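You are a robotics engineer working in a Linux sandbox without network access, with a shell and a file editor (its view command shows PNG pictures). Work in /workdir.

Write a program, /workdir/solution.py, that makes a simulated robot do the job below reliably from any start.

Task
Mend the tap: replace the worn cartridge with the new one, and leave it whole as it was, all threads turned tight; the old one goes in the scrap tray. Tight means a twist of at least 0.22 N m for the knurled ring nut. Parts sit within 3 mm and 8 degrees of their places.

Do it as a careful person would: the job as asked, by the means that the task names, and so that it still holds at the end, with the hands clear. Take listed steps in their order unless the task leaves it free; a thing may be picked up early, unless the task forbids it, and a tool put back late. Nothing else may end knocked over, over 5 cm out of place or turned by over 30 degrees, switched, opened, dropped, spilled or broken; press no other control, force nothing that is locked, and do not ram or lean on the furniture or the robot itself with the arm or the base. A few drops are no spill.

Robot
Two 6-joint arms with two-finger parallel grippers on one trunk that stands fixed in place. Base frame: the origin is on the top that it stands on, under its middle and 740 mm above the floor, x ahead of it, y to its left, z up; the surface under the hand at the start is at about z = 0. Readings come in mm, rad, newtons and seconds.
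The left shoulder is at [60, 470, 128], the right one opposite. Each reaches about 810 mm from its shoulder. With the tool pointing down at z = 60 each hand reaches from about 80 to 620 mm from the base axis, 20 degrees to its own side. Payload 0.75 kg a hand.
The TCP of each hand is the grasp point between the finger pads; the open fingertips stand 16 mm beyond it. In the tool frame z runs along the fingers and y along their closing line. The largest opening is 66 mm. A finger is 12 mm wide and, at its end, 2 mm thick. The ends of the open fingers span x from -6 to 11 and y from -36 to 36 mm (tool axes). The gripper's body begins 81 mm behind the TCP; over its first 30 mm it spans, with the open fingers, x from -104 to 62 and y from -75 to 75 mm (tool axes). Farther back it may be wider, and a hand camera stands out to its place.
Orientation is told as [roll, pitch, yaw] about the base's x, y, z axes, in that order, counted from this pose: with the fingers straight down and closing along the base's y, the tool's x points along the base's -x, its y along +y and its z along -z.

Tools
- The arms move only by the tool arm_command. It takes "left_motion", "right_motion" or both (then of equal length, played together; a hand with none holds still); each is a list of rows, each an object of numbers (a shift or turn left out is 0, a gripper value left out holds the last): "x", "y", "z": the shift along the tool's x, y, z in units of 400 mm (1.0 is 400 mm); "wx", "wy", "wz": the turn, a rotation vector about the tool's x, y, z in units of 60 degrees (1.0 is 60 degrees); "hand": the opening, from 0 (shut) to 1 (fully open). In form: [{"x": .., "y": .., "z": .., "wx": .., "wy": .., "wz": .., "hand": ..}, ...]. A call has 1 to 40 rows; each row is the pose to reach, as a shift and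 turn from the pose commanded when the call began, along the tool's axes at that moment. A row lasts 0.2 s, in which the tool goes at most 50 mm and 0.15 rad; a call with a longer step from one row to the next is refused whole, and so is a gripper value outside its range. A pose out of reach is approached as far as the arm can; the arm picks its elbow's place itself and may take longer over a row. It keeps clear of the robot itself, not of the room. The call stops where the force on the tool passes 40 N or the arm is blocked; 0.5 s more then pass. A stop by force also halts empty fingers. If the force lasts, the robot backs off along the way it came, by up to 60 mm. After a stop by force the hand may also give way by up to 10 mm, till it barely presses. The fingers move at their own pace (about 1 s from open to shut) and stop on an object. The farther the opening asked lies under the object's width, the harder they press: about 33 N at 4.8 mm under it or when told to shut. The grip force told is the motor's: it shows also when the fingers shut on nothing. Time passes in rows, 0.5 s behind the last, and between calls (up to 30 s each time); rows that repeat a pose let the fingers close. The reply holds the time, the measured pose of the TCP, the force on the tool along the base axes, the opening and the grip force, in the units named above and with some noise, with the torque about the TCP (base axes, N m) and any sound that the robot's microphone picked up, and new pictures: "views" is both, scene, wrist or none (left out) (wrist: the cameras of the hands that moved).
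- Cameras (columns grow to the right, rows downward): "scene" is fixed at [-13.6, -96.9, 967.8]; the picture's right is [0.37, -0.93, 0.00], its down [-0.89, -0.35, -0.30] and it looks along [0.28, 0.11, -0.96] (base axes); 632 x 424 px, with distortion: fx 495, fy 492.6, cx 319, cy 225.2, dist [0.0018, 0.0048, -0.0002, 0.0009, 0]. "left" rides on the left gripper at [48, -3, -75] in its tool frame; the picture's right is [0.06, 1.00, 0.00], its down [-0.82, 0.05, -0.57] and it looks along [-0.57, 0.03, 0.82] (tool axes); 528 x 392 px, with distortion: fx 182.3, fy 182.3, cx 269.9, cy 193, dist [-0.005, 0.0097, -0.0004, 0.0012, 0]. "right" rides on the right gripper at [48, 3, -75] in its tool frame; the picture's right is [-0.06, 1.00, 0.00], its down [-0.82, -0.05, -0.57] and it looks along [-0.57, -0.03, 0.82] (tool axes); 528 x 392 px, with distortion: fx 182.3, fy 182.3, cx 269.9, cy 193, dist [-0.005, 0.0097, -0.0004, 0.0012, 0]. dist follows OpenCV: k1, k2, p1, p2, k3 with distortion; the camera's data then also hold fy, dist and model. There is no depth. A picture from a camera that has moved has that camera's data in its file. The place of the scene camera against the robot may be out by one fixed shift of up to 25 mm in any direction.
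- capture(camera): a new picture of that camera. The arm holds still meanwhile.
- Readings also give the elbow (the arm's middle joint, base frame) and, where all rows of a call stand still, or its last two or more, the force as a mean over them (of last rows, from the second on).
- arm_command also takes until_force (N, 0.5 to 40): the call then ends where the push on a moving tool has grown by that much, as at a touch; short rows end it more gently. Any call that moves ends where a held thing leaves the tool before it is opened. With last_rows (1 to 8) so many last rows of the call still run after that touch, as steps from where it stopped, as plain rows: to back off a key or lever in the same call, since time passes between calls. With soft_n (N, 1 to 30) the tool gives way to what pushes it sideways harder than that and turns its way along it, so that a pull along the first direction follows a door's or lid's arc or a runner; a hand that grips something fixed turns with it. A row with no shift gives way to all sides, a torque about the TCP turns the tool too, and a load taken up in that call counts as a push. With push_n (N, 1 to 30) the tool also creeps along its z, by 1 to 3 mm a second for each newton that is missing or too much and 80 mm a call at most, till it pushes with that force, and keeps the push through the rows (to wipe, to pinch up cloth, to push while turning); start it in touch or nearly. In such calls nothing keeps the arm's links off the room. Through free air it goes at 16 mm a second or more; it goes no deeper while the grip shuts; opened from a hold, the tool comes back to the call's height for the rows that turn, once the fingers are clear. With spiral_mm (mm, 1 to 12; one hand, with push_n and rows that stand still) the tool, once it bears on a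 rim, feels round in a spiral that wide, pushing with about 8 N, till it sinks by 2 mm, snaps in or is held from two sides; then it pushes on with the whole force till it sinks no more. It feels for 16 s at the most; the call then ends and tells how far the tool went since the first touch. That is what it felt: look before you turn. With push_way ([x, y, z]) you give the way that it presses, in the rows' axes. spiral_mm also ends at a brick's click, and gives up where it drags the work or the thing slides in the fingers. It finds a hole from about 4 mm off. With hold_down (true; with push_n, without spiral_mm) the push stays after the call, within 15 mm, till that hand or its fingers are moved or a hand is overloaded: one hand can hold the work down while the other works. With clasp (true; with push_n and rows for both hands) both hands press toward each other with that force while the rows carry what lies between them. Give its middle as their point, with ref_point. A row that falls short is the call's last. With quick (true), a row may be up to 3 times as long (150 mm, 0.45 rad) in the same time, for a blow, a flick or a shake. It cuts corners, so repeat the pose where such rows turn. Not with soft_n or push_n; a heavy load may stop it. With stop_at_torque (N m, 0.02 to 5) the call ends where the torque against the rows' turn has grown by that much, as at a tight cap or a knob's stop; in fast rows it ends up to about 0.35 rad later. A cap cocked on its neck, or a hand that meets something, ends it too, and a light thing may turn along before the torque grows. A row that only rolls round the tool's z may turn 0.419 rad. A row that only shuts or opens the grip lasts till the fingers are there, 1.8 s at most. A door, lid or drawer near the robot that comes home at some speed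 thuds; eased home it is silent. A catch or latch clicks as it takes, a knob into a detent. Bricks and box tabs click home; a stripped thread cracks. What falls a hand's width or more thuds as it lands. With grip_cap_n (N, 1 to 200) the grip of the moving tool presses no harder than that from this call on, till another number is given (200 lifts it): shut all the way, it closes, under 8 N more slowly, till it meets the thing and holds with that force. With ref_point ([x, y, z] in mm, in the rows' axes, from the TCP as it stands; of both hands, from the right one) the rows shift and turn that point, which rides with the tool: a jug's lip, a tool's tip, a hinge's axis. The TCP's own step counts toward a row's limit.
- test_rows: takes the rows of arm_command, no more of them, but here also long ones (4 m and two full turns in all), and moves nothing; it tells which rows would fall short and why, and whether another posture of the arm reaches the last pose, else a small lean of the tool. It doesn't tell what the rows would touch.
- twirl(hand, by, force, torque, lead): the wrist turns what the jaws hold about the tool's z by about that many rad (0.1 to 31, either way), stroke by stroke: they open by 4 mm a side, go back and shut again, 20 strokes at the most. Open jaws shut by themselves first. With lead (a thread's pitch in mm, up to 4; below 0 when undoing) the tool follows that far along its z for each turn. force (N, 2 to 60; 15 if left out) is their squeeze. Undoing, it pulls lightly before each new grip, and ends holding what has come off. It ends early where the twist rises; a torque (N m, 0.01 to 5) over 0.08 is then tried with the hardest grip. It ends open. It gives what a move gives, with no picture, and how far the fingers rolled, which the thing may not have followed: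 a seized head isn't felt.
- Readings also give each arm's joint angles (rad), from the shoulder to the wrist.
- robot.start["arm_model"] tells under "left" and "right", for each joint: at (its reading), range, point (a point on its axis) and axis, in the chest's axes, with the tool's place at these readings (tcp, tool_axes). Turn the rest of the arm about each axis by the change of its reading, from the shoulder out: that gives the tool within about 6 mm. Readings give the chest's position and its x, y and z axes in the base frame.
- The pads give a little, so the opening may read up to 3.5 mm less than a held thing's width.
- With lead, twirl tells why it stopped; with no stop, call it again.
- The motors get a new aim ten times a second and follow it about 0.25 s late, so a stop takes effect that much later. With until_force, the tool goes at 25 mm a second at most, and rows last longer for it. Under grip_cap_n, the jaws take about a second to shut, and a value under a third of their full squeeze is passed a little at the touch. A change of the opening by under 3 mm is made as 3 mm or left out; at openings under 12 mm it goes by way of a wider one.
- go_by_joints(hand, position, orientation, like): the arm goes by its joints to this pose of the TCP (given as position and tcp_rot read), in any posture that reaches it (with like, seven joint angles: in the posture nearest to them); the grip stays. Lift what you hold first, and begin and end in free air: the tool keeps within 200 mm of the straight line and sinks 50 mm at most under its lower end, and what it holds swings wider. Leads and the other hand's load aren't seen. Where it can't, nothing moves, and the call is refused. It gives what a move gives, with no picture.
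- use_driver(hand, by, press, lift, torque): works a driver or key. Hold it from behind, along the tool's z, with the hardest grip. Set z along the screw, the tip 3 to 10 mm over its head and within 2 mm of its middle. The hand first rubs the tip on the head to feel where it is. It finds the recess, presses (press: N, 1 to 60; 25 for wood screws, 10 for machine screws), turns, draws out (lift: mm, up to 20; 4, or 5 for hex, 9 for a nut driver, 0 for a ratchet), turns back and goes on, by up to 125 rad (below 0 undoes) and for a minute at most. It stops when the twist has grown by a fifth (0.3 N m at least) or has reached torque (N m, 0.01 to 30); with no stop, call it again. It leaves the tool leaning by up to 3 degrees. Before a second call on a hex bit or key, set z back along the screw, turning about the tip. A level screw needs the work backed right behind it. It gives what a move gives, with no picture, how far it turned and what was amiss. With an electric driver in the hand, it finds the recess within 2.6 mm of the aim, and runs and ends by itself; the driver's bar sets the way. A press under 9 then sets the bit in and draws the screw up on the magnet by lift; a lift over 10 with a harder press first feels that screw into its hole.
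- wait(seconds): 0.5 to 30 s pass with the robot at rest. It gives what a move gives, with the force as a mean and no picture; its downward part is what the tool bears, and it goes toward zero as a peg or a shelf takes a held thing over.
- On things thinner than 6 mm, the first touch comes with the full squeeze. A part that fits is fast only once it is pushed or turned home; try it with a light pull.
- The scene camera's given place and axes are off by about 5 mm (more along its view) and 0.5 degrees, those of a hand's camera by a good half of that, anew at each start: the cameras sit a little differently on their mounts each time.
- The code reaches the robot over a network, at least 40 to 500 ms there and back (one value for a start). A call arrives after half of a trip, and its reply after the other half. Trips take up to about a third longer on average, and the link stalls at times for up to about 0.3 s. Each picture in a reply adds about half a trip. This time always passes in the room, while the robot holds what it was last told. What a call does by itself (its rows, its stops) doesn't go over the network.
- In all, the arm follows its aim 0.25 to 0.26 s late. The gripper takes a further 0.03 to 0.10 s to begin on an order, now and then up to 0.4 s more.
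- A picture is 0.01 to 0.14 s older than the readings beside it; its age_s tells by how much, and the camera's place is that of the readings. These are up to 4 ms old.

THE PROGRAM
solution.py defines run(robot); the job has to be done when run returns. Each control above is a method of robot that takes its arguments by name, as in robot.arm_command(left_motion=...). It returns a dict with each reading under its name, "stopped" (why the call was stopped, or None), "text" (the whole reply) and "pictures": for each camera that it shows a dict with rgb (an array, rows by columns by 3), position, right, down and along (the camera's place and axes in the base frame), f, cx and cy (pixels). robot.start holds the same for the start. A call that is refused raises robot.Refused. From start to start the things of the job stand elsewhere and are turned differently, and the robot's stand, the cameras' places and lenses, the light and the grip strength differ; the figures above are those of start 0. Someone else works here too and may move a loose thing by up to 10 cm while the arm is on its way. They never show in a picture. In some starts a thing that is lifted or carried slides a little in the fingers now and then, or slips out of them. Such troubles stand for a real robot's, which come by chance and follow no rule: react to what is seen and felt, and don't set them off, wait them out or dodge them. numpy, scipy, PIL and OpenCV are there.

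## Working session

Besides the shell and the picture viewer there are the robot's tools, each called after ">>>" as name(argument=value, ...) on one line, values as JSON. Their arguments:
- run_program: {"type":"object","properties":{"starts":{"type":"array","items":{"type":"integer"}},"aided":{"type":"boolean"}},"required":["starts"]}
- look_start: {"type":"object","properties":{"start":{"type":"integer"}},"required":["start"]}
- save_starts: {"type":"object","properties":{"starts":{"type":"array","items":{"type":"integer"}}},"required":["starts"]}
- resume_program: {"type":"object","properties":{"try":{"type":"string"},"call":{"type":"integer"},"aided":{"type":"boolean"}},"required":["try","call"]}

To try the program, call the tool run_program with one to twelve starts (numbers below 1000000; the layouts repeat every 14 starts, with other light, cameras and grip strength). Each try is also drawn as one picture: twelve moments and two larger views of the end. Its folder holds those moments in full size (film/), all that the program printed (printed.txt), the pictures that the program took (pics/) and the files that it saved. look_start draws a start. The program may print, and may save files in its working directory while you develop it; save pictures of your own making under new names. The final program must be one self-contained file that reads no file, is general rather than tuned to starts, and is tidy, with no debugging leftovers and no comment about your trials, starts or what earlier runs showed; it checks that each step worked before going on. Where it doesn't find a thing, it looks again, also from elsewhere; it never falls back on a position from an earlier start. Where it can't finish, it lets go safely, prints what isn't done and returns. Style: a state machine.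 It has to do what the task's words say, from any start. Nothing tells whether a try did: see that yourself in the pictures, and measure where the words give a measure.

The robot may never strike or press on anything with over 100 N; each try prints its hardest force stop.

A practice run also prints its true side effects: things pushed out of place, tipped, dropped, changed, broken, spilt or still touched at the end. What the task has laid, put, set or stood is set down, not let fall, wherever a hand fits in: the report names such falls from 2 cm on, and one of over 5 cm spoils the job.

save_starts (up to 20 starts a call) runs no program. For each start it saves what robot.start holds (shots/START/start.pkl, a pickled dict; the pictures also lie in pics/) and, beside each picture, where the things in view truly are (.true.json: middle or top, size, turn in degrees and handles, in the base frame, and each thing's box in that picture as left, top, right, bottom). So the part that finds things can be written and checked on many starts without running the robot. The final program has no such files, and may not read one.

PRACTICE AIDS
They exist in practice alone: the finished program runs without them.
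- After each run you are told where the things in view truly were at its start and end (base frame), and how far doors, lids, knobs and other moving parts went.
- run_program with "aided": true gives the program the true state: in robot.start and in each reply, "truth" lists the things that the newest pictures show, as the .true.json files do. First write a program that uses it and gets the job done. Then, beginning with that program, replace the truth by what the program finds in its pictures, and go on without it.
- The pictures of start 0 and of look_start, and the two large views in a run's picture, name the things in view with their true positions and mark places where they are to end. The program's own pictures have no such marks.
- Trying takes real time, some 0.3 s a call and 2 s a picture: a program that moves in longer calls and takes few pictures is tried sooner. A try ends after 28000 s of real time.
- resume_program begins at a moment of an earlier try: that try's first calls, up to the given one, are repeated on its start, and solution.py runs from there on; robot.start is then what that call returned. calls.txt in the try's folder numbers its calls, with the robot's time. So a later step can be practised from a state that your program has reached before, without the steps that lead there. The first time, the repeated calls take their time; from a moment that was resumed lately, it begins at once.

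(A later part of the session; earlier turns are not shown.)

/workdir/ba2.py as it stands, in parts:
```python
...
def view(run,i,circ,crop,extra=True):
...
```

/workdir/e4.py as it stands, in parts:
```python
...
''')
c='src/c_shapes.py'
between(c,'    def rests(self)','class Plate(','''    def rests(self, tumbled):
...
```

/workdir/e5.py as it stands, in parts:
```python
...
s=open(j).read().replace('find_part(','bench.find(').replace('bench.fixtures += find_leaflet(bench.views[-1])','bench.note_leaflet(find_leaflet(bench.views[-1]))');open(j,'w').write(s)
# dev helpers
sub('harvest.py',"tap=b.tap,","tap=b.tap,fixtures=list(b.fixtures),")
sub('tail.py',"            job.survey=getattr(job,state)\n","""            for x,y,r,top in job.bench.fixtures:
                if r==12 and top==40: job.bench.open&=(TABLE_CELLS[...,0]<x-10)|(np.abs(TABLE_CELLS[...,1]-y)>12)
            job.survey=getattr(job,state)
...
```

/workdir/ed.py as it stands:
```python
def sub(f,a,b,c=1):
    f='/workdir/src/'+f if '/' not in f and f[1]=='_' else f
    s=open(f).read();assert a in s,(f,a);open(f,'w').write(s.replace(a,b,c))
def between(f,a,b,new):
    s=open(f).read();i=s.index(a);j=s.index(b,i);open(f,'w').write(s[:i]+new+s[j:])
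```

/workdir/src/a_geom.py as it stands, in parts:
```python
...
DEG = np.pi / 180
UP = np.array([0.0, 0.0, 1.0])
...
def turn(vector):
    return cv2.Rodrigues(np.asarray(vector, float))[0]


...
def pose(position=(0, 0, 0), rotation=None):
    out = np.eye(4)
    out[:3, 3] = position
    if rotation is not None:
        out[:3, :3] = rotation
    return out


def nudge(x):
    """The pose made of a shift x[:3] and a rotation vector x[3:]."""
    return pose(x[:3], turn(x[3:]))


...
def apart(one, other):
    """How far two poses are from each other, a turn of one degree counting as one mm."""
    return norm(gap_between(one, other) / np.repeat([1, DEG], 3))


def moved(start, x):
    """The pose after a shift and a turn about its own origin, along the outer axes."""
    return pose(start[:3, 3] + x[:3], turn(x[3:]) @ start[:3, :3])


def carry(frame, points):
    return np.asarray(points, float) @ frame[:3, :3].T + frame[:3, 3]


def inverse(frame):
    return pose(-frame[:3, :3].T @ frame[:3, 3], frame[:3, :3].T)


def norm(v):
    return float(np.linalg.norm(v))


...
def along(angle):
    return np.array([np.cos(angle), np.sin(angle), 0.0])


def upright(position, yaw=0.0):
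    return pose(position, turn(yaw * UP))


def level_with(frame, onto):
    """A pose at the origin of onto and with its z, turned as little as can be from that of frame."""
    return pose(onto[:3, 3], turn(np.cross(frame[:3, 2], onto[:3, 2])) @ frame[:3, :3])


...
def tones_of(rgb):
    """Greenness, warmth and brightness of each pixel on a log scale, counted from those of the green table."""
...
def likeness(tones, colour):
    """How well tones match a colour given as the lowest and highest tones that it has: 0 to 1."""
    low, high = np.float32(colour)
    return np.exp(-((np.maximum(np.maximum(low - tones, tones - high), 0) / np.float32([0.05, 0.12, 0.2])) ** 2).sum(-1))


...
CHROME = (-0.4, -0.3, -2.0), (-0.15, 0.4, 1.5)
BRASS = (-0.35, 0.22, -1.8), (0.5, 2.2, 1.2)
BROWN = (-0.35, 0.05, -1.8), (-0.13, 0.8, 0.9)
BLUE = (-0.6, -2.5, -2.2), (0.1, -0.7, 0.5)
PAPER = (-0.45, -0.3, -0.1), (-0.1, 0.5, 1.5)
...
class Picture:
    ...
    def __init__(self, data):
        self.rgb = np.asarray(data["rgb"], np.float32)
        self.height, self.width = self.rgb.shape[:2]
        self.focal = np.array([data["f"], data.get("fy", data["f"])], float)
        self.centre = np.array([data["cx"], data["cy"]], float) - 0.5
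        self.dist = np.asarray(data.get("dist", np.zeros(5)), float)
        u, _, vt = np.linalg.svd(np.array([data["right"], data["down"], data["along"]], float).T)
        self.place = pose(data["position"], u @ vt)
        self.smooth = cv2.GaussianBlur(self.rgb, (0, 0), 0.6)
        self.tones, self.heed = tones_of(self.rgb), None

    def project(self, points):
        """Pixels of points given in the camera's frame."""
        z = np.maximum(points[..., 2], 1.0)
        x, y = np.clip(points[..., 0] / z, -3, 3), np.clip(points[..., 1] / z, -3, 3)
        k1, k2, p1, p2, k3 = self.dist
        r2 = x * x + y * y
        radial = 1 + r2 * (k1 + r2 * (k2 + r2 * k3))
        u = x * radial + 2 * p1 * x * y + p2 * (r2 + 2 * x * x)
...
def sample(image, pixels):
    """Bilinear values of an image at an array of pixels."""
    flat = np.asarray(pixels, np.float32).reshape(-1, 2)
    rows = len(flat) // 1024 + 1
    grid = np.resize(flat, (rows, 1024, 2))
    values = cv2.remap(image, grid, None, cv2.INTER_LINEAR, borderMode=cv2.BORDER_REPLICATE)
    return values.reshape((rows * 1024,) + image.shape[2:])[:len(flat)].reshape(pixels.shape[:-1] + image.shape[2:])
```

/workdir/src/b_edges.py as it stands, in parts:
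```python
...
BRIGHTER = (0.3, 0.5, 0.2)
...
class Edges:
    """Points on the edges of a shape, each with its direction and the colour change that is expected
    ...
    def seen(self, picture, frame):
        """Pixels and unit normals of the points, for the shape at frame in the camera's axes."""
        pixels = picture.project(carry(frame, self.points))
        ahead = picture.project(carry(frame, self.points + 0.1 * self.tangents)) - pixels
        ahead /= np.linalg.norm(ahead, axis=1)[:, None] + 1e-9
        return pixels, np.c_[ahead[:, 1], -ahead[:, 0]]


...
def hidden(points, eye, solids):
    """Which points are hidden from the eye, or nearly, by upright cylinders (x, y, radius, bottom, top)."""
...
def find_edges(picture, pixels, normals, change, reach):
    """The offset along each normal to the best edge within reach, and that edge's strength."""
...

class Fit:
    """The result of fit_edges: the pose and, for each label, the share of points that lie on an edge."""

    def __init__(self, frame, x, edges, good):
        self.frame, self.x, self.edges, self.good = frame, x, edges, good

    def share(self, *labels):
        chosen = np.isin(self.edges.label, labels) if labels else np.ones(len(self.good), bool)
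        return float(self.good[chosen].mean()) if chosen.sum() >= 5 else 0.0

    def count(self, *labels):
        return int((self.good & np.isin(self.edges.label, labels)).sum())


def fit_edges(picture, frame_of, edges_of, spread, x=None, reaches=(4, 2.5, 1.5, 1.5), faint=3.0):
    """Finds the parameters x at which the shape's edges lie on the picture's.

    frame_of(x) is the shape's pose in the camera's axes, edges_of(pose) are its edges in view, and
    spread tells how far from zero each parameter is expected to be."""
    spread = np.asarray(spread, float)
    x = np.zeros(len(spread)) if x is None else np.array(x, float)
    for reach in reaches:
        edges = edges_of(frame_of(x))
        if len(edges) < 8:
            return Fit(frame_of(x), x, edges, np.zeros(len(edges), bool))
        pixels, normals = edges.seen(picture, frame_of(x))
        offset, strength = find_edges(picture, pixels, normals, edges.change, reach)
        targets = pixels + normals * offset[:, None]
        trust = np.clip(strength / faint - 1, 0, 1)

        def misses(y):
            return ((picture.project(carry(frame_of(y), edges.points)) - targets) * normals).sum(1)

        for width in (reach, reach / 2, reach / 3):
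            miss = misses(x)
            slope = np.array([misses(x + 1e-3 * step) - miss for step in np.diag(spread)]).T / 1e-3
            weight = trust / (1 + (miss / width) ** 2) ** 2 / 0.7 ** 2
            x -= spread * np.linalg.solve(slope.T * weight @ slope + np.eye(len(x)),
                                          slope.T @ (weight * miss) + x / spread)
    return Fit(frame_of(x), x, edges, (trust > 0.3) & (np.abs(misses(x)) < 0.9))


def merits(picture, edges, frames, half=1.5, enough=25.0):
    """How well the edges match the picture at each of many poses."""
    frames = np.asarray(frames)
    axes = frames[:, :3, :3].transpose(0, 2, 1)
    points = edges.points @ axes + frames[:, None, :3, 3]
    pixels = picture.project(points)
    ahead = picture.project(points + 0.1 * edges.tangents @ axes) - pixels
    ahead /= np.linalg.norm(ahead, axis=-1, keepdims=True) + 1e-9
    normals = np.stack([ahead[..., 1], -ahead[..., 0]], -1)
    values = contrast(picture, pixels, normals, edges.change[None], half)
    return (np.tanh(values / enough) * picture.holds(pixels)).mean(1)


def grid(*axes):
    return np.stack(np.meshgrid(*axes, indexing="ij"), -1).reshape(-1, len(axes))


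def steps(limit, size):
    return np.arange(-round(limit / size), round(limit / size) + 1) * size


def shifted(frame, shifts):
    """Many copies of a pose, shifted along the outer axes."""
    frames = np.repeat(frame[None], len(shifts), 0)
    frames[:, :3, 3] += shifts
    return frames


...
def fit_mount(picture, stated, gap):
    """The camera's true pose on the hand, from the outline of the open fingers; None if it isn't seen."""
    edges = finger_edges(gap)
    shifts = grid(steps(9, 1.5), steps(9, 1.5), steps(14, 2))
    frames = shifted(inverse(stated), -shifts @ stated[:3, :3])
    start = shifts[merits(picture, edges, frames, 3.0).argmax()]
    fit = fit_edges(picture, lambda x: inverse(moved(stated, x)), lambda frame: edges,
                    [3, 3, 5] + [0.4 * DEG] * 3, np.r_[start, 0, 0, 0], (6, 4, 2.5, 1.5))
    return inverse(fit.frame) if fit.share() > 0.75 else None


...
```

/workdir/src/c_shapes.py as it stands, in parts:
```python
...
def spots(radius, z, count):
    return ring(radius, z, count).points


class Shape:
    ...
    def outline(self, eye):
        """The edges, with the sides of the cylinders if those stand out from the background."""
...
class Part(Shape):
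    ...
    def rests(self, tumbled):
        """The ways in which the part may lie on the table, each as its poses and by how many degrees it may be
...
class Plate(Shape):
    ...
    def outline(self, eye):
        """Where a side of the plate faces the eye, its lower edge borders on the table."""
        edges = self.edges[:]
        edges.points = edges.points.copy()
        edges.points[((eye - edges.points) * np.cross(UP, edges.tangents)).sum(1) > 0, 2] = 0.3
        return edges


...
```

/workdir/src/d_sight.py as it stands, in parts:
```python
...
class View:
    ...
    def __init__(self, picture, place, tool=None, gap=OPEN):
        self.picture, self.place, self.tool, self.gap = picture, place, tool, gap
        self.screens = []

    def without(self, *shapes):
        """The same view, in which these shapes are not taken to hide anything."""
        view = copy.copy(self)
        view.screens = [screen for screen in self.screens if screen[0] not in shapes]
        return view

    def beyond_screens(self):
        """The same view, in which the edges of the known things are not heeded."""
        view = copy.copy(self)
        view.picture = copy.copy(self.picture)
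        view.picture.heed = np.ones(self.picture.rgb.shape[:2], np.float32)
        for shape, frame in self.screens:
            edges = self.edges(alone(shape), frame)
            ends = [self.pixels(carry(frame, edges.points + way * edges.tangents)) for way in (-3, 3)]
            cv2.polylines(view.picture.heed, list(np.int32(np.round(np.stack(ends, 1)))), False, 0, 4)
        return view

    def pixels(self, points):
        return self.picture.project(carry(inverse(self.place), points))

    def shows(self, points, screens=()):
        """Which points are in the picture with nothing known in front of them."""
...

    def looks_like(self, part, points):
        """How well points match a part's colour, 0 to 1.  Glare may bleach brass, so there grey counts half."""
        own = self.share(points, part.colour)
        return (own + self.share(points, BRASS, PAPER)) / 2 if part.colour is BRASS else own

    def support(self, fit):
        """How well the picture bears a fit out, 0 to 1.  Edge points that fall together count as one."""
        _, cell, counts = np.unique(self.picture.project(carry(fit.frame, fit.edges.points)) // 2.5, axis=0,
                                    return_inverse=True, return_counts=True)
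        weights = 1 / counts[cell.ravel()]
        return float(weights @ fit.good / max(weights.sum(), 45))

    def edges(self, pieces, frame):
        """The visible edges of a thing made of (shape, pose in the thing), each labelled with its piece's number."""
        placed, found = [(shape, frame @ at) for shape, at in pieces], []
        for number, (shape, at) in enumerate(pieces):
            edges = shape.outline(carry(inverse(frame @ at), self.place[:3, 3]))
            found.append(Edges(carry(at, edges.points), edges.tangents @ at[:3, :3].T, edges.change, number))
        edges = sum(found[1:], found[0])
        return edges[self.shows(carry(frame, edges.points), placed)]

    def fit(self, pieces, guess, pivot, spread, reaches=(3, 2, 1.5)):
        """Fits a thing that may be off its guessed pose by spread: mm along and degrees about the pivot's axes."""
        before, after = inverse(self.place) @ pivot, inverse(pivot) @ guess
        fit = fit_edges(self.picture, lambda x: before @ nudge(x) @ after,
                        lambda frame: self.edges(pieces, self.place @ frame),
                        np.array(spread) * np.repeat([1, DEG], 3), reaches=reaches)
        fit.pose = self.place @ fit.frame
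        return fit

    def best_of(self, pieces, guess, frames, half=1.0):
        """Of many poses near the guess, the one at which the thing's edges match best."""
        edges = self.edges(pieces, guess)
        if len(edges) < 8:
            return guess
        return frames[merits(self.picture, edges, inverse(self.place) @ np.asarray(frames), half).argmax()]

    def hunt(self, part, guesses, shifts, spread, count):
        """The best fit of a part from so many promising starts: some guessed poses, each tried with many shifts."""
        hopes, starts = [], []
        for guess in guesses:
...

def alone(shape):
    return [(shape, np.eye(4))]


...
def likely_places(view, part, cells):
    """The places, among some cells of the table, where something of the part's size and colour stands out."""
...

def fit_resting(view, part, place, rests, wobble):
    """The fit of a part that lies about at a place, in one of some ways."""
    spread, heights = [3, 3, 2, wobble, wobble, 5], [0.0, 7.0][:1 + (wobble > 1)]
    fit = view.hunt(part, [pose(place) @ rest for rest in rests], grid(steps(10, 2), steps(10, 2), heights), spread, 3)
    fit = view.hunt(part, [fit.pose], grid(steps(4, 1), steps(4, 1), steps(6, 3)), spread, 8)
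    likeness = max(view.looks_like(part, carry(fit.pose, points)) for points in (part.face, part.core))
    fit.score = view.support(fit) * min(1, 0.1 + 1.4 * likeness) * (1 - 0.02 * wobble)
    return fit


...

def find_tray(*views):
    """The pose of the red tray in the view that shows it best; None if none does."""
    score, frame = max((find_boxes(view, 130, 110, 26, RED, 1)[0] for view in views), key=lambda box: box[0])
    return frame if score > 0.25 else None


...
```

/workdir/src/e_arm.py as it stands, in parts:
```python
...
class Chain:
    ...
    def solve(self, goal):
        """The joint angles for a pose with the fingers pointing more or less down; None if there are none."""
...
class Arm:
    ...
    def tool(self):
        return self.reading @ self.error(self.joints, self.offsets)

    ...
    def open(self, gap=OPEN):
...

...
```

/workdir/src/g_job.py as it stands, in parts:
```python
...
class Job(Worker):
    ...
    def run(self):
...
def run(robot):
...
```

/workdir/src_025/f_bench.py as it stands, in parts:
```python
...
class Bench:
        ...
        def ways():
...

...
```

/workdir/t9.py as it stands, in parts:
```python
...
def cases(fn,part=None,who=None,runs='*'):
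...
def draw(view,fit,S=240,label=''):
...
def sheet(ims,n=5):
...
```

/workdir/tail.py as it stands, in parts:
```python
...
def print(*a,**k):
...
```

View /workdir/v/a.png

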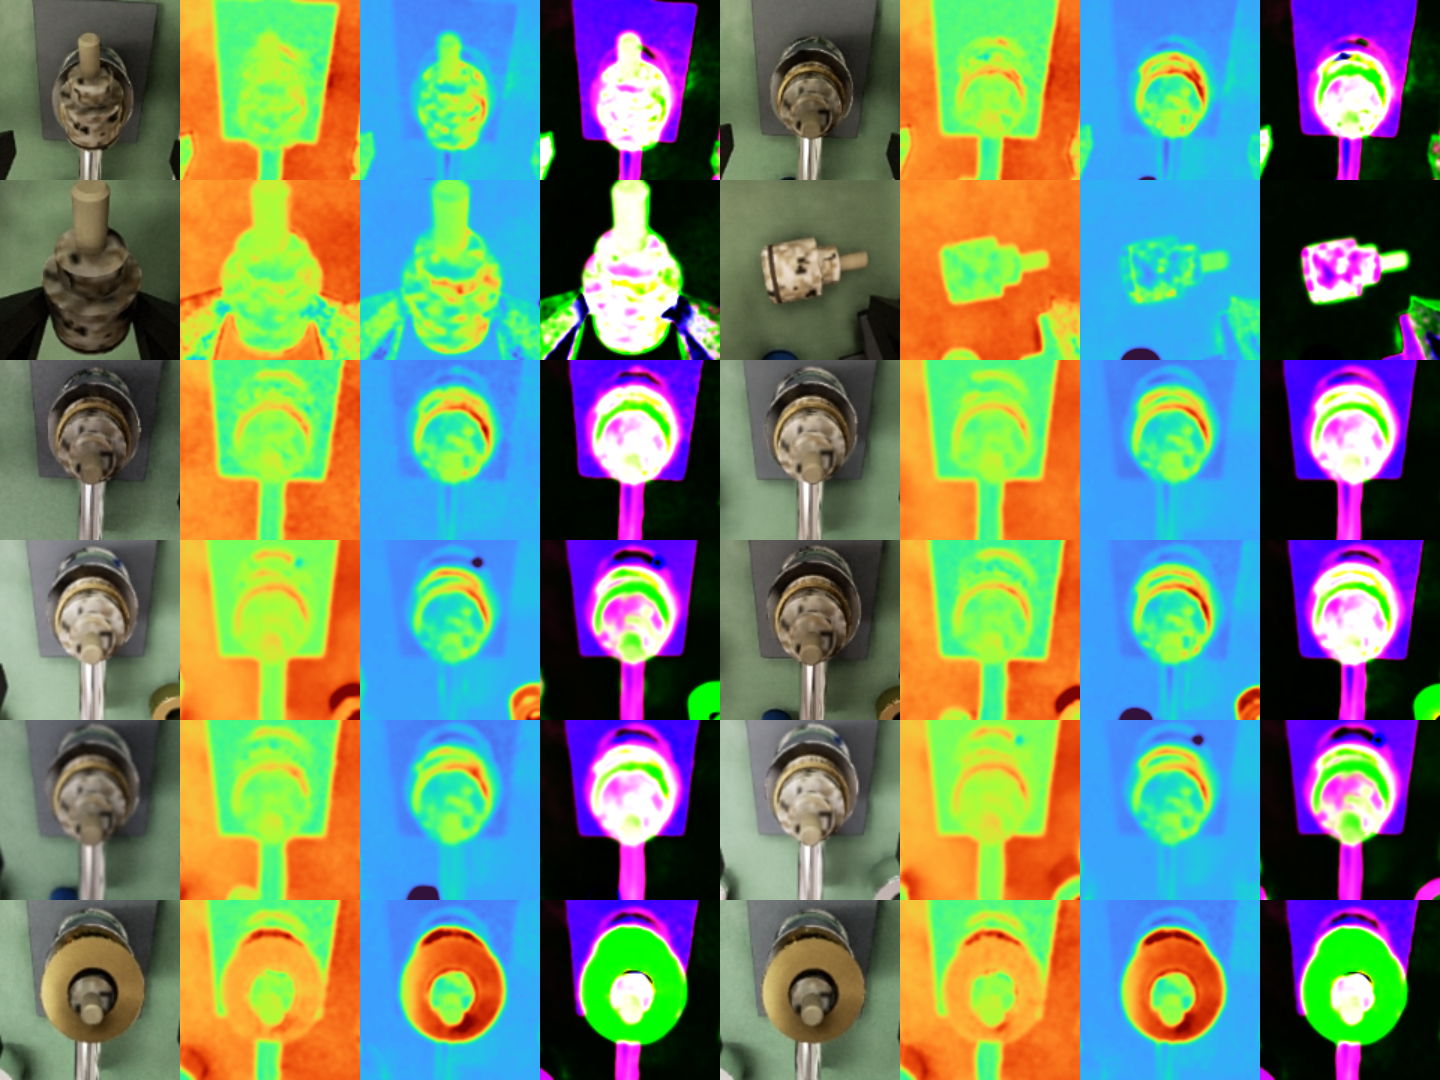

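```bash
cd /workdir && cat drop.py; cat > t18.py <<'E'
from t16 import *
R={}
for fn in('find_on_tap','find_held','find_part'):
  for c in cases(fn):
    if c['pose'] is None or c['share']<0.6 or c['run'].startswith(('026','028')): continue
    p=c['part'];v=c['view'].without(p)
    if p.name in('shroud','lever','new cartridge'): pts=p.face
    elif 'worn' in p.name: pts=np.r_[p.face,p.core]
    else: pts=np.r_[p.face,spots(22,26,16)]
    pts=carry(c['pose'],pts);pts=pts[v.shows(pts)]
    if len(pts)<10 or c['pose'][2,2]<.9: continue
    t=sample(cv2.GaussianBlur(v.picture.tones,(0,0),1.0),v.pixels(pts))
    R.setdefault((p.name,fn),[]).append(np.percentile(t,[15,50,85],axis=0))
for k in sorted(R):
    r=np.array(R[k]);print(k,len(r))
    for j,n in enumerate('gwb'): print('   ',n,'p15',np.percentile(r[:,0,j],[0,10,50]),'med',np.percentile(r[:,1,j],[0,10,50,90,100]),'p85',np.percentile(r[:,2,j],[50,90,100]))
r=np.concatenate([np.array(R[k])[:,1] for k in R if 'nut' in k[0]]);print(r[np.argsort(r[:,1])[:14]].T)
E
OMP_NUM_THREADS=1 python3 t18.py
```

```text
# dev: lets each part fall once, then lets the job stand it up again.  MODE 'lean' or 'tap'
def _patch(job):
    rng=np.random.default_rng(SEED);bench=job.bench;todo=[p for n in PARTS.split() for p in bench.parts if p.name.split()[0]==n]
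    real_choose,real_deliver=job.choose,job.deliver;S=dict(dropped=False,t=0,tries=0)
    def true(p): 
        t=next((t for k,t in _TRUTH.items() if p.name.split()[0 if 'cart' in p.name else -1] in k),None);return t and (t['centre'],t['tilt'])
    def nxt(how):
        p=todo.pop(0);print(f'Result {p.name} {how} after {job.link.readings["t"]-S["t"]:.0f} s, true {true(p)}');S.update(dropped=False,tries=0)
    def choose():
        if not todo: return None
        p=job.part=todo[0]
        if S['dropped']:
            S['tries']+=1
            if S.get('up') and p in bench.loose and bench.loose[p][2,2]>0.9 : nxt('STANDS');return choose()
            if S['tries']>9:
                if p in bench.stack: return None
                nxt('FAILED');todo[:]=[q for q in todo if q is not p];return choose()
        if p in bench.stack: return job.unscrew if p is bench.nut else job.take_off
        return job.fetch if p in bench.loose else job.search
    def deliver():
        p,arm=job.part,job.arm
        if S['dropped']:
            S['up']=-arm.grasp[2,2]>0.97;dbg('   true',true(p));return job.park
        S.update(dropped=True,up=False,t=job.link.readings['t'])
        if MODE=='tap':
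            off=rng.uniform(*OFF)*along(rng.uniform(0,6.3));job.travel(pose(off)@bench.mounting(arm,bench.top()+rng.uniform(12,22),job.tap_yaw))
            part=arm.part;arm.open(arm.width+6);arm.send([np.zeros(6)]*5);arm.send([np.zeros(6)],0);arm.part=part
            print(f'Dropped {p.name} off {off}');return job.recover
        spot=bench.free_spots([arm],np.array([300,-200*np.sign(-arm.chain.shoulder[1]),0.]))[0]
        for k in range(300):
            lean=rng.uniform(*LEAN)*DEG;h=rng.uniform(*HEIGHT)
            tool=hand_down(spot+h*UP,rng.uniform(-3,3))@nudge(np.r_[0,0,0,lean*along(rng.uniform(0,6.3))])
            if over_table(tool)>0 and bench.best_pose(arm,[tool],[0],hand_points(),least=15) is not None: break
        job.travel(tool);job.last_place=spot;arm.open();arm.send([np.zeros(6)]*8);arm.go(pose(40*UP)@arm.tool)
        print(f'Dropped {p.name} lean {lean/DEG:.0f} h {h:.0f} at {spot}');return job.choose
    job.choose,job.deliver=choose,deliver;job.survey=choose
('lever', 'find_held') 35
    g p15 [-0.3  -0.28 -0.25] med [-0.27 -0.26 -0.24 -0.21 -0.19] p85 [-0.23 -0.19 -0.17]
    w p15 [0.08 0.08 0.12] med [0.09 0.12 0.15 0.17 0.19] p85 [0.19 0.23 0.24]
    b p15 [-1.78 -1.59 -1.27] med [-1.35 -0.95 -0.7  -0.42 -0.18] p85 [-0.31 -0.04  0.15]
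('lever', 'find_on_tap') 60
    g p15 [-0.25 -0.24 -0.23] med [-0.24 -0.23 -0.21 -0.19 -0.18] p85 [-0.2  -0.18 -0.18]
    w p15 [0.07 0.09 0.13] med [0.14 0.16 0.18 0.2  0.21] p85 [0.21 0.23 0.24]
    b p15 [-1.48 -1.35 -1.2 ] med [-1.19 -1.08 -0.98 -0.64 -0.61] p85 [-0.63 -0.5  -0.48]
('lever', 'find_part') 9
    g p15 [-0.25 -0.24 -0.22] med [-0.24 -0.23 -0.21 -0.16 -0.16] p85 [-0.2  -0.15 -0.15]
    w p15 [0.07 0.08 0.14] med [0.12 0.14 0.17 0.19 0.2 ] p85 [0.19 0.2  0.23]
    b p15 [-1.04 -1.02 -0.92] med [-0.87 -0.83 -0.69 -0.59 -0.5 ] p85 [-0.5  -0.25 -0.05]
('new cartridge', 'find_held') 37
    g p15 [-0.44 -0.42 -0.32] med [-0.36 -0.33 -0.25 -0.2  -0.17] p85 [-0.19 -0.12 -0.1 ]
    w p15 [-1.96 -1.89 -1.7 ] med [-1.53 -1.43 -1.33 -1.15 -0.87] p85 [-0.1  -0.    0.05]
    b p15 [-1.91 -1.83 -1.59] med [-1.52 -1.33 -1.08 -0.71 -0.63] p85 [-0.28  0.09  0.21]
('new cartridge', 'find_on_tap') 19
    g p15 [-0.32 -0.3  -0.29] med [-0.26 -0.26 -0.25 -0.23 -0.22] p85 [-0.2  -0.2  -0.19]
    w p15 [-1.6  -1.54 -1.44] med [-1.37 -1.35 -1.23 -1.14 -1.13] p85 [-0.76 -0.5  -0.45]
    b p15 [-1.2  -1.16 -1.01] med [-0.84 -0.83 -0.63 -0.5  -0.44] p85 [-0.47 -0.37 -0.23]
('new cartridge', 'find_part') 18
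    g p15 [-0.32 -0.31 -0.28] med [-0.3  -0.3  -0.25 -0.23 -0.22] p85 [-0.21 -0.19 -0.16]
    w p15 [-1.5  -1.47 -1.36] med [-1.36 -1.3  -1.14 -0.82 -0.77] p85 [-0.28 -0.13 -0.06]
    b p15 [-1.19 -1.18 -0.83] med [-0.98 -0.66 -0.43 -0.2  -0.08] p85 [0.14 0.45 0.5 ]
('ring nut', 'find_held') 41
    g p15 [-0.14 -0.08 -0.05] med [-0.05 -0.05 -0.03 -0.02 -0.01] p85 [0.   0.03 0.06]
    w p15 [0.   0.31 0.73] med [0.56 0.69 0.8  0.93 0.98] p85 [0.91 1.16 1.22]
    b p15 [-1.29 -1.15 -0.71] med [-0.64 -0.57 -0.35 -0.11  0.29] p85 [-0.1   0.58  0.84]
('ring nut', 'find_on_tap') 49
    g p15 [-0.06 -0.05 -0.05] med [-0.05 -0.04 -0.04 -0.02 -0.02] p85 [-0.03 -0.01 -0.01]
    w p15 [0.42 0.5  0.6 ] med [0.69 0.72 0.78 0.83 0.87] p85 [0.87 0.93 0.96]
    b p15 [-0.64 -0.6  -0.53] med [-0.49 -0.4  -0.31 -0.22 -0.16] p85 [0.12 0.25 0.33]
('ring nut', 'find_part') 16
    g p15 [-0.15 -0.09 -0.04] med [-0.08 -0.05 -0.03 -0.01  0.  ] p85 [-0.03  0.01  0.01]
    w p15 [0.08 0.29 0.55] med [0.3  0.46 0.69 0.77 0.79] p85 [0.8  0.89 0.99]
    b p15 [-0.84 -0.57 -0.3 ] med [-0.28 -0.24 -0.03  0.38  0.64] p85 [0.15 0.61 0.82]
('shroud', 'find_held') 41
    g p15 [-0.27 -0.27 -0.24] med [-0.26 -0.26 -0.24 -0.21 -0.17] p85 [-0.22 -0.18 -0.15]
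    w p15 [-0.05  0.03  0.07] med [0.01 0.07 0.1  0.12 0.13] p85 [0.17 0.2  0.22]
    b p15 [-2.2  -1.93 -1.64] med [-0.55 -0.42 -0.16  0.1   0.26] p85 [0.18 0.42 0.63]
('shroud', 'find_on_tap') 38
    g p15 [-0.24 -0.23 -0.22] med [-0.22 -0.22 -0.21 -0.18 -0.18] p85 [-0.2  -0.17 -0.17]
    w p15 [0.08 0.11 0.14] med [0.16 0.16 0.17 0.19 0.2 ] p85 [0.19 0.21 0.21]
    b p15 [-1.4  -1.35 -1.26] med [-0.82 -0.72 -0.54 -0.33 -0.27] p85 [-0.27 -0.19 -0.16]
('shroud', 'find_part') 13
    g p15 [-0.24 -0.23 -0.21] med [-0.23 -0.21 -0.21 -0.18 -0.17] p85 [-0.19 -0.17 -0.15]
    w p15 [-0.11 -0.03  0.05] med [0.05 0.07 0.14 0.19 0.19] p85 [0.18 0.2  0.22]
    b p15 [-1.47 -1.29 -0.96] med [-0.66 -0.58 -0.19 -0.13  0.04] p85 [-0.01  0.54  0.87]
('worn cartridge', 'find_held') 22
    g p15 [-0.2  -0.2  -0.19] med [-0.18 -0.18 -0.17 -0.15 -0.13] p85 [-0.14 -0.13 -0.1 ]
    w p15 [0.05 0.09 0.15] med [0.13 0.18 0.24 0.37 0.4 ] p85 [0.36 0.52 0.54]
    b p15 [-1.54 -1.46 -0.73] med [-1.13 -0.95 -0.16  0.13  0.17] p85 [0.08 0.34 0.44]
('worn cartridge', 'find_on_tap') 17
    g p15 [-0.19 -0.19 -0.18] med [-0.17 -0.17 -0.17 -0.13 -0.13] p85 [-0.15 -0.12 -0.12]
    w p15 [0.09 0.09 0.13] med [0.2  0.2  0.23 0.27 0.27] p85 [0.35 0.38 0.38]
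    b p15 [-0.54 -0.49 -0.37] med [-0.19 -0.15  0.    0.07  0.09] p85 [0.25 0.36 0.38]
('worn cartridge', 'find_part') 16
    g p15 [-0.2  -0.19 -0.19] med [-0.19 -0.18 -0.17 -0.16 -0.15] p85 [-0.15 -0.13 -0.12]
    w p15 [0.02 0.05 0.12] med [0.1  0.13 0.2  0.28 0.32] p85 [0.3  0.42 0.52]
    b p15 [-1.11 -0.74 -0.09] med [-0.44 -0.33  0.21  0.37  0.4 ] p85 [0.38 0.47 0.5 ]
[[-0.08 -0.06  0.    0.   -0.03 -0.03 -0.03 -0.01 -0.03 -0.03 -0.03 -0.04 -0.04 -0.02]
 [ 0.3   0.41  0.5   0.51  0.56  0.57  0.6   0.63  0.64  0.66  0.67  0.69  0.69  0.69]
 [ 0.64  0.53  0.04  0.04  0.03  0.29  0.22 -0.15  0.1  -0.01 -0.03  0.02 -0.07 -0.28]]
```

```bash
cd /workdir && cp -r src src_027 && cat ed.py && cat > e6.py <<'E'
from ed import *
sub('a_geom','''BRASS = (-0.35, 0.22, -1.8), (0.5, 2.2, 1.2)
BROWN = (-0.35, 0.05, -1.8), (-0.13, 0.8, 0.9)
''','''BRASS = (-0.1, 0.5, -1.8), (0.5, 2.2, 1.2)
GLARE = (-0.2, -0.1, 0.4), (0.05, 0.6, 1.5)
BROWN = (-0.3, 0.12, -2.0), (-0.12, 0.7, 0.9)
''')
sub('a_geom','''        self.smooth = cv2.GaussianBlur(self.rgb, (0, 0), 0.6)
        self.tones, self.heed = tones_of(self.rgb), None
''','''        self.tones, self.heed = tones_of(self.rgb), None
        self.trace(self.rgb)

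    def trace(self, image):
        """Makes an image the one in which edges are sought.  grain tells which way its edges run."""
        self.smooth = cv2.GaussianBlur(image, (0, 0), 0.6)
        down, right = np.gradient(self.smooth, axis=(0, 1))
        self.grain = cv2.GaussianBlur(np.dstack([(a * b).sum(-1) for a in (right, down) for b in (right, down)]), (0, 0), 1)
''')
between('b_edges','class Fit:','def merits(','''class Fit:
    """A shape laid over a picture.  frame_of(x) is its pose in the camera's axes for some parameters x, and
    edges_of(pose) are its edges in view.  good tells which of their points lie on an edge of the picture."""

    def __init__(self, picture, frame_of, edges_of):
        self.picture, self.frame_of, self.edges_of = picture, frame_of, edges_of

    def match(self, x, reach, faint=3.0):
        """Pairs each point with the picture's best edge within reach."""
        self.edges = self.edges_of(self.frame_of(x))
        pixels, self.normals = self.edges.seen(self.picture, self.frame_of(x))
        offset, strength = find_edges(self.picture, pixels, self.normals, self.edges.change, reach)
        self.targets, self.trust = pixels + self.normals * offset[:, None], np.clip(strength / faint - 1, 0, 1)

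    def misses(self, x):
        return ((self.picture.project(carry(self.frame_of(x), self.edges.points)) - self.targets) * self.normals).sum(1)

    def conclude(self, x):
        self.frame, self.good = self.frame_of(x), (self.trust > 0.3) & (np.abs(self.misses(x)) < 0.9)
        del self.frame_of, self.edges_of

    def share(self, *labels):
        chosen = np.isin(self.edges.label, labels) if labels else np.ones(len(self.good), bool)
        return float(self.good[chosen].mean()) if chosen.sum() >= 8 else 0.0

    def count(self, *labels):
        return int((self.good & np.isin(self.edges.label, labels)).sum())

    def support(self):
        """How well the picture bears the fit out, 0 to 1.  Only edges that run the right way count, and points
        that fall together count as one."""
        grain = sample(self.picture.grain, self.targets).reshape(-1, 2, 2)
        across = np.einsum("ni,nij,nj->n", self.normals, grain, self.normals) / (np.einsum("nii->n", grain) + 1e-6)
        _, cell, counts = np.unique(self.targets // 2.5, axis=0, return_inverse=True, return_counts=True)
        weights = 1 / counts[cell.ravel()]
        return float(weights @ (self.good * np.clip((across - 0.7) / 0.2, 0, 1)) / max(weights.sum(), 40))


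def fit_edges(fits, spread, reaches, x=None):
    """Finds the parameters at which the edges of some fits lie on their pictures' edges.  spread tells how far
    from zero each parameter is expected to be."""
    spread = np.asarray(spread, float)
    x = np.zeros(len(spread)) if x is None else np.array(x, float)

    def misses(y):
        return np.concatenate([fit.misses(y) for fit in fits])

    for reach in reaches:
        for fit in fits:
            fit.match(x, reach)
        trust = np.concatenate([fit.trust for fit in fits])
        for width in (reach, reach / 2, reach / 3):
            miss = misses(x)
            slope = np.array([misses(x + 1e-3 * step) - miss for step in np.diag(spread)]).T / 1e-3
            weight = trust / (1 + (miss / width) ** 2) ** 2 / 0.7 ** 2
            x -= spread * np.linalg.solve(slope.T * weight @ slope + np.eye(len(x)), slope.T @ (weight * miss) + x / spread)
    for fit in fits:
        fit.conclude(x)


''')
sub('b_edges','''    fit = fit_edges(picture, lambda x: inverse(moved(stated, x)), lambda frame: edges,
                    [3, 3, 5] + [0.4 * DEG] * 3, np.r_[start, 0, 0, 0], (6, 4, 2.5, 1.5))
''','''    fit = Fit(picture, lambda x: inverse(moved(stated, x)), lambda frame: edges)
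    fit_edges([fit], [3, 3, 5] + [0.4 * DEG] * 3, (6, 4, 2.5, 1.5), np.r_[start, 0, 0, 0])
''')
E
python3 e6.py
```

```text
def sub(f,a,b,c=1):
    f='/workdir/src/'+f if '/' not in f and f[1]=='_' else f
    s=open(f).read();assert a in s,(f,a);open(f,'w').write(s.replace(a,b,c))
def between(f,a,b,new):
    s=open(f).read();i=s.index(a);j=s.index(b,i);open(f,'w').write(s[:i]+new+s[j:])Traceback (most recent call last):
  File "/workdir/e6.py", line 2, in <module>
    sub('a_geom','''BRASS = (-0.35, 0.22, -1.8), (0.5, 2.2, 1.2)
    ~~~^^^^^^^^^^^^^^^^^^^^^^^^^^^^^^^^^^^^^^^^^^^^^^^^^^^^^^^^^
    BROWN = (-0.35, 0.05, -1.8), (-0.13, 0.8, 0.9)
    ^^^^^^^^^^^^^^^^^^^^^^^^^^^^^^^^^^^^^^^^^^^^^^
    ...<2 lines>...
    BROWN = (-0.3, 0.12, -2.0), (-0.12, 0.7, 0.9)
    ^^^^^^^^^^^^^^^^^^^^^^^^^^^^^^^^^^^^^^^^^^^^^
    ''')
    ^^^^
  File "/workdir/ed.py", line 3, in sub
    s=open(f).read();assert a in s,(f,a);open(f,'w').write(s.replace(a,b,c))
      ~~~~^^^
FileNotFoundError: [Errno 2] No such file or directory: '/workdir/src/a_geom'
```

```bash
cd /workdir && cat > ed.py <<'E'
def path(f): return '/workdir/src/'+f+'.py'*(not f.endswith('.py')) if '/' not in f and f[1]=='_' else f
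def sub(f,a,b,c=1):
    f=path(f);s=open(f).read();assert a in s,(f,a);open(f,'w').write(s.replace(a,b,c))
def between(f,a,b,new):
    f=path(f);s=open(f).read();i=s.index(a);j=s.index(b,i) if b else len(s);open(f,'w').write(s[:i]+new+s[j:])
E
python3 e6.py && cat > e7.py <<'E'
from ed import *
sub('d_sight','''        self.screens = []
''','''        self.screens, self.silhouettes = [], False
''')
sub('d_sight','''    def beyond_screens(self):''','''    def of(self, part):
        """The view in which a part is fitted.  Speckles make edges everywhere, so a speckled part is turned into a
        white patch of which only the silhouette counts."""
        view = self.without(part)
        if part.colour is BROWN:
            view.picture, view.silhouettes = copy.copy(self.picture), True
            view.picture.trace(np.dstack([40 * likeness(self.picture.tones, part.colour)] * 3))
        return view

    def beyond_screens(self):''')
between('d_sight','    def looks_like(','def alone(','''    def looks_like(self, part, points):
        """How well points match a part's colour, 0 to 1.  Glare may bleach brass, so there it counts half."""
        own = self.share(points, part.colour)
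        return (own + self.share(points, BRASS, GLARE)) / 2 if part.colour is BRASS else own

    def edges(self, pieces, frame):
        """The visible edges of a thing made of (shape, pose in the thing), each labelled with its piece's number."""
        placed, found = [(shape, frame @ at) for shape, at in pieces], []
        for number, (shape, at) in enumerate(pieces):
            eye = carry(inverse(frame @ at), self.place[:3, 3])
            edges = shape.silhouette(eye) if self.silhouettes else shape.outline(eye)
            found.append(Edges(carry(at, edges.points), edges.tangents @ at[:3, :3].T, edges.change, number))
        edges = sum(found[1:], found[0])
        return edges[self.shows(carry(frame, edges.points), placed)]

    def fit(self, pieces, guess, pivot, spread, reaches=(3, 2, 1.5)):
        return fit_in([self], pieces, guess, pivot, spread, reaches)

    def merits(self, pieces, guess, frames, half, thinning=1):
        """How well a thing's edges match at each of many poses near the guess."""
        edges = self.edges(pieces, guess)[::thinning]
        return merits(self.picture, edges, inverse(self.place) @ np.asarray(frames), half) if len(edges) >= 8 else np.zeros(len(frames))

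    def best_of(self, pieces, guess, frames, half=1.0):
        values = self.merits(pieces, guess, frames, half)
        return frames[values.argmax()] if values.any() else guess


def fit_in(views, pieces, guess, pivot, spread, reaches=(3, 2, 1.5)):
    """Fits a thing that may be off its guessed pose by spread: mm along and degrees about the pivot's axes.  It is
    the fit in the first view; each further one has its say, but may be a little out of place."""

    def laid_over(number, view):
        before, after = inverse(view.place) @ pivot, inverse(pivot) @ guess
        return Fit(view.picture, lambda x: pose(np.r_[x[4 + 2 * number:6 + 2 * number] * (number > 0), 0]) @ before @ nudge(x[:6]) @ after,
                   lambda frame: view.edges(pieces, view.place @ frame))

    fits = [laid_over(*each) for each in enumerate(views)]
    fit_edges(fits, np.r_[np.array(spread) * np.repeat([1, DEG], 3), [0.7, 0.7] * (len(views) - 1)], reaches)
    fits[0].pose, fits[0].score = views[0].place @ fits[0].frame, np.mean([fit.support() for fit in fits])
    return fits[0]


def hunt(views, part, guesses, shifts, spread, count):
    """The best fit of a part from so many promising starts: some guessed poses, each tried with many shifts."""
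    hopes, starts = [], []
    for guess in guesses:
        frames = shifted(guess, shifts)
        values = sum(view.merits(alone(part), guess, frames, 1.5, 2) for view in views)
        hopes += [(values[k], frames[k]) for k in np.argsort(-values)[:3 * count]]
    for _, frame in sorted(hopes, key=lambda hope: -hope[0])[:20 * count]:
        if len(starts) < count and all(apart(frame, start) > 3.5 for start in starts):
            starts.append(frame)
    return best(weigh(views, part, fit_in(views, alone(part), start, upright(carry(start, part.middle)), spread)) for start in starts)


def weigh(views, part, fit):
    """Lowers the score of a fit where the part's colour is lacking."""
    shares = [max(view.looks_like(part, carry(fit.pose, points)) for points in (part.face, part.core)) for view in views]
    fit.score *= min(1, 0.1 + 1.4 * np.mean(shares))
    return fit


def best(fits):
    return max(fits, key=lambda fit: fit.score, default=None)


''')
sub('c_shapes','''        return edges


class Part(''','''        return edges

    def silhouette(self, eye):
        """The edges that have the thing on one side only, as if it were white."""
        edges = self.outline(eye)
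        aside = np.cross(edges.tangents, edges.points - eye)
        aside *= 4 / (np.linalg.norm(aside, axis=1)[:, None] + 1e-9)
        left, right = (hidden(2 * (edges.points + way * aside) - eye, eye, self.solids) for way in (-1, 1))
        return Edges(edges.points, edges.tangents, np.where(right[:, None], 1, -1) * np.array(BRIGHTER))[left != right]


class Part(''')
between('d_sight','def fit_resting(','def find_tray(','''def fit_near(views, part, guess, wobble):
    """The fit of a part close to a pose, from which it may be tilted by some degrees."""
    return hunt(views, part, [guess], grid(steps(4, 1), steps(4, 1), steps(6, 3)), [3, 3, 2, wobble, wobble, 5], 8)


def fit_resting(views, part, place, rests, wobble):
    """The fit of a part that lies about at a place, in one of some ways."""
    shifts = grid(steps(10, 2), steps(10, 2), [0.0, 7.0][:1 + (wobble > 1)])
    fit = hunt(views, part, [pose(place) @ rest for rest in rests], shifts, [3, 3, 2, wobble, wobble, 5], 3)
    fit = fit_near(views, part, fit.pose, wobble)
    fit.score *= 1 - 0.02 * wobble
    return fit


def find_part(views, part, cells, tumbled):
    """The best fit of a part on some cells of the table, upright unless it has tumbled; None if there is none."""
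    places = likely_places(views[0].without(part).beyond_screens(), part, cells)
    views = [view.of(part).beyond_screens() for view in views]
    return best(fit_resting(views, part, place, *way) for place in places for way in part.rests(tumbled))


def find_held(view, part, guess):
    """The fit of the part between the fingers, which may have slid and swung from its guessed pose in the tool."""
    view, spread = view.of(part), [3, 0.7, 3, 0.7, 5, 5]

    def swung(angle):
        return view.tool @ pose(carry(guess, part.middle), turn((0, angle, 0))) @ pose(-carry(guess, part.middle)) @ guess

    fit = view.fit(alone(part), view.tool @ guess, view.tool, spread)
    for angles, play in ((steps(18, 3), 10), (steps(177, 6), 24)):
        shifts = grid(steps(play, 1.5), [0], steps(play, 1.5)) @ view.tool[:3, :3].T
        other = hunt([view], part, [swung(angle * DEG) for angle in angles], shifts, spread, 6)
        fit = other if other.score > fit.score + 0.002 * play else fit
        if fit.score > 0.5:
            break
    return fit


def fit_hanging(views, part, seat):
    """The fit of a part that has fallen on the tap and hangs there tilted or, if it has a handle, turned."""
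    if part.has_handle:
        play, turns = 2.5, steps(180, 6)[:, None] * UP
    else:
        play, turns = 15, [tilt * along(way) for tilt in range(0, 181, 12)
                           for way in np.linspace(0, 2 * np.pi, int(30 * np.sin(tilt * DEG)) + 1, endpoint=False)]
    guesses = [seat @ pose(part.middle, turn(each * DEG)) @ pose(-part.middle) for each in turns]
    shifts = grid(steps(play, 3), steps(play, 3), np.arange(0, 33, 4.0))
    return hunt(views, part, guesses, shifts, [3, 3, 3, 5, 5, 5], 25)


def fit_seated(views, part, seat):
    """The fit of a part that is straight on the tap, at its seat or over it."""
    guess = views[0].best_of(alone(part), seat, shifted(seat, np.arange(-2, 22, 1.0)[:, None] * UP))
    return weigh(views, part, fit_in(views, alone(part), guess, guess, [0.4, 0.4, 3, 0.5, 0.5, 8]))


def find_on_tap(views, part, seat):
    """The fit of the tap's topmost part, with how far it rises over its seat and whether it is crooked; None if it
    isn't there.  It takes more than one view to tell how a crooked part hangs."""
    views = [view.of(part) for view in views]
    fit, crooked = fit_seated(views, part, seat), False
    if len(views) > 1:
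        other = fit_hanging(views, part, seat)
        off = inverse(seat) @ other.pose
        askew = off[2, 2] < np.cos(7 * DEG) or norm(off[:2, 3]) > 5 or part.has_handle and off[0, 0] < np.cos(10 * DEG)
        if other.score > fit.score + 0.12:
            fit, crooked = other, askew
    fit.rise, fit.crooked = float(carry(inverse(seat), fit.pose[:3, 3])[2]), crooked
    return fit


''')
E
python3 e7.py && cat > t19.py <<'E'
from t9 import *
import time
rows={};ims=[]
for c in cases('find_on_tap'):
    f=find_on_tap([c['view']],c['part'],*c['args']);tr=c['true']
    if f.score<0.5 and 'worn' not in c['part'].name: print(c['id'],c['part'].name,round(f.score,2),round(f.rise,1),tr and (tr['centre'],tr['tilt']))
    else: rows.setdefault(c['part'].name,[]).append([f.score,f.rise-((inverse(c['args'][0])@c['pose'])[2,3] if c['pose'] is not None else 0)])
    if 'worn' in c['part'].name and len(ims)<5: ims.append(draw(c['view'],f))
for k,r in rows.items(): r=np.array(r);print(k,len(r),np.percentile(r,[0,10,50,90,100],axis=0).T)
rows={};t=time.time()
for c in cases('find_held'):
    f=find_held(c['view'],c['part'],*c['args']);d=apart(f.pose,level_with(f.pose,c['pose']))
    if f.score<0.5 or d>4: print(c['id'],c['part'].name,round(f.score,2),round(d,1),round(c['share'],2));ims.append(draw(c['view'],f,label=c['id']))
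    rows.setdefault(c['part'].name,[]).append([f.score,d])
for k,r in rows.items(): r=np.array(r);print(k,len(r),np.percentile(r,[0,10,50,90,100],axis=0).T)
print(time.time()-t);sheet(ims[:20])
E
OMP_NUM_THREADS=1 python3 t19.py
```

```text
020_start0 313 shroud 0.15 13.0 ([213.0, 35.0, 123.0], 36)
025_start7 111 ring nut 0.39 7.2 ([216.0, -48.0, 110.0], 11)
028_start107 29 lever 0.09 -3.0 ([290.0, -241.0, 13.0], 0)
028_start107 105 ring nut 0.06 11.5 ([273.0, 231.0, 14.0], 180)
028_start107 105 ring nut 0.07 11.3 ([273.0, 231.0, 14.0], 180)
028_start107 116 ring nut 0.08 11.8 ([273.0, 231.0, 14.0], 180)
028_start107 127 ring nut 0.08 10.8 ([273.0, 231.0, 14.0], 180)
028_start107 138 ring nut 0.07 11.7 ([273.0, 231.0, 14.0], 180)
028_start107 149 ring nut 0.05 17.9 ([273.0, 231.0, 14.0], 180)
lever 64 [[0.59 0.68 0.79 0.83 0.83]
 [0.   0.   0.   0.   0.  ]]
shroud 40 [[0.58 0.62 0.73 0.77 0.78]
 [0.   0.   0.   0.   0.  ]]
ring nut 51 [[0.59 0.64 0.71 0.74 0.83]
 [0.   0.   0.   0.   0.  ]]
worn cartridge 29 [[0.12 0.13 0.21 0.39 0.44]
 [0.31 0.54 1.27 2.86 5.23]]
new cartridge 19 [[0.56 0.57 0.69 0.74 0.75]
 [0.   0.   0.   0.   0.  ]]
020_start0 142 worn cartridge 0.66 6.5 0.74
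020_start4 121 worn cartridge 0.61 8.1 0.65
023_start3 154 new cartridge 0.51 13.8 0.61
023_start3 156 new cartridge 0.54 15.1 0.58
023_start3 276 shroud 0.75 5.1 0.81
024_start6 268 lever 0.71 7.9 0.78
024_start6 270 lever 0.77 5.0 0.75
lever 41 [[0.52 0.62 0.74 0.8  0.88]
 [0.   0.   0.   1.41 7.88]]
shroud 42 [[0.71 0.74 0.8  0.85 0.89]
 [0.   0.   0.   3.31 5.08]]
ring nut 42 [[0.54 0.66 0.79 0.85 0.89]
 [0.   0.   0.   0.66 2.72]]
worn cartridge 22 [[0.53 0.58 0.64 0.69 0.72]
 [0.47 0.77 1.49 3.69 8.08]]
new cartridge 41 [[ 0.51  0.66  0.73  0.82  0.85]
 [ 0.    0.    0.    0.23 15.15]]
30.732372999191284
```

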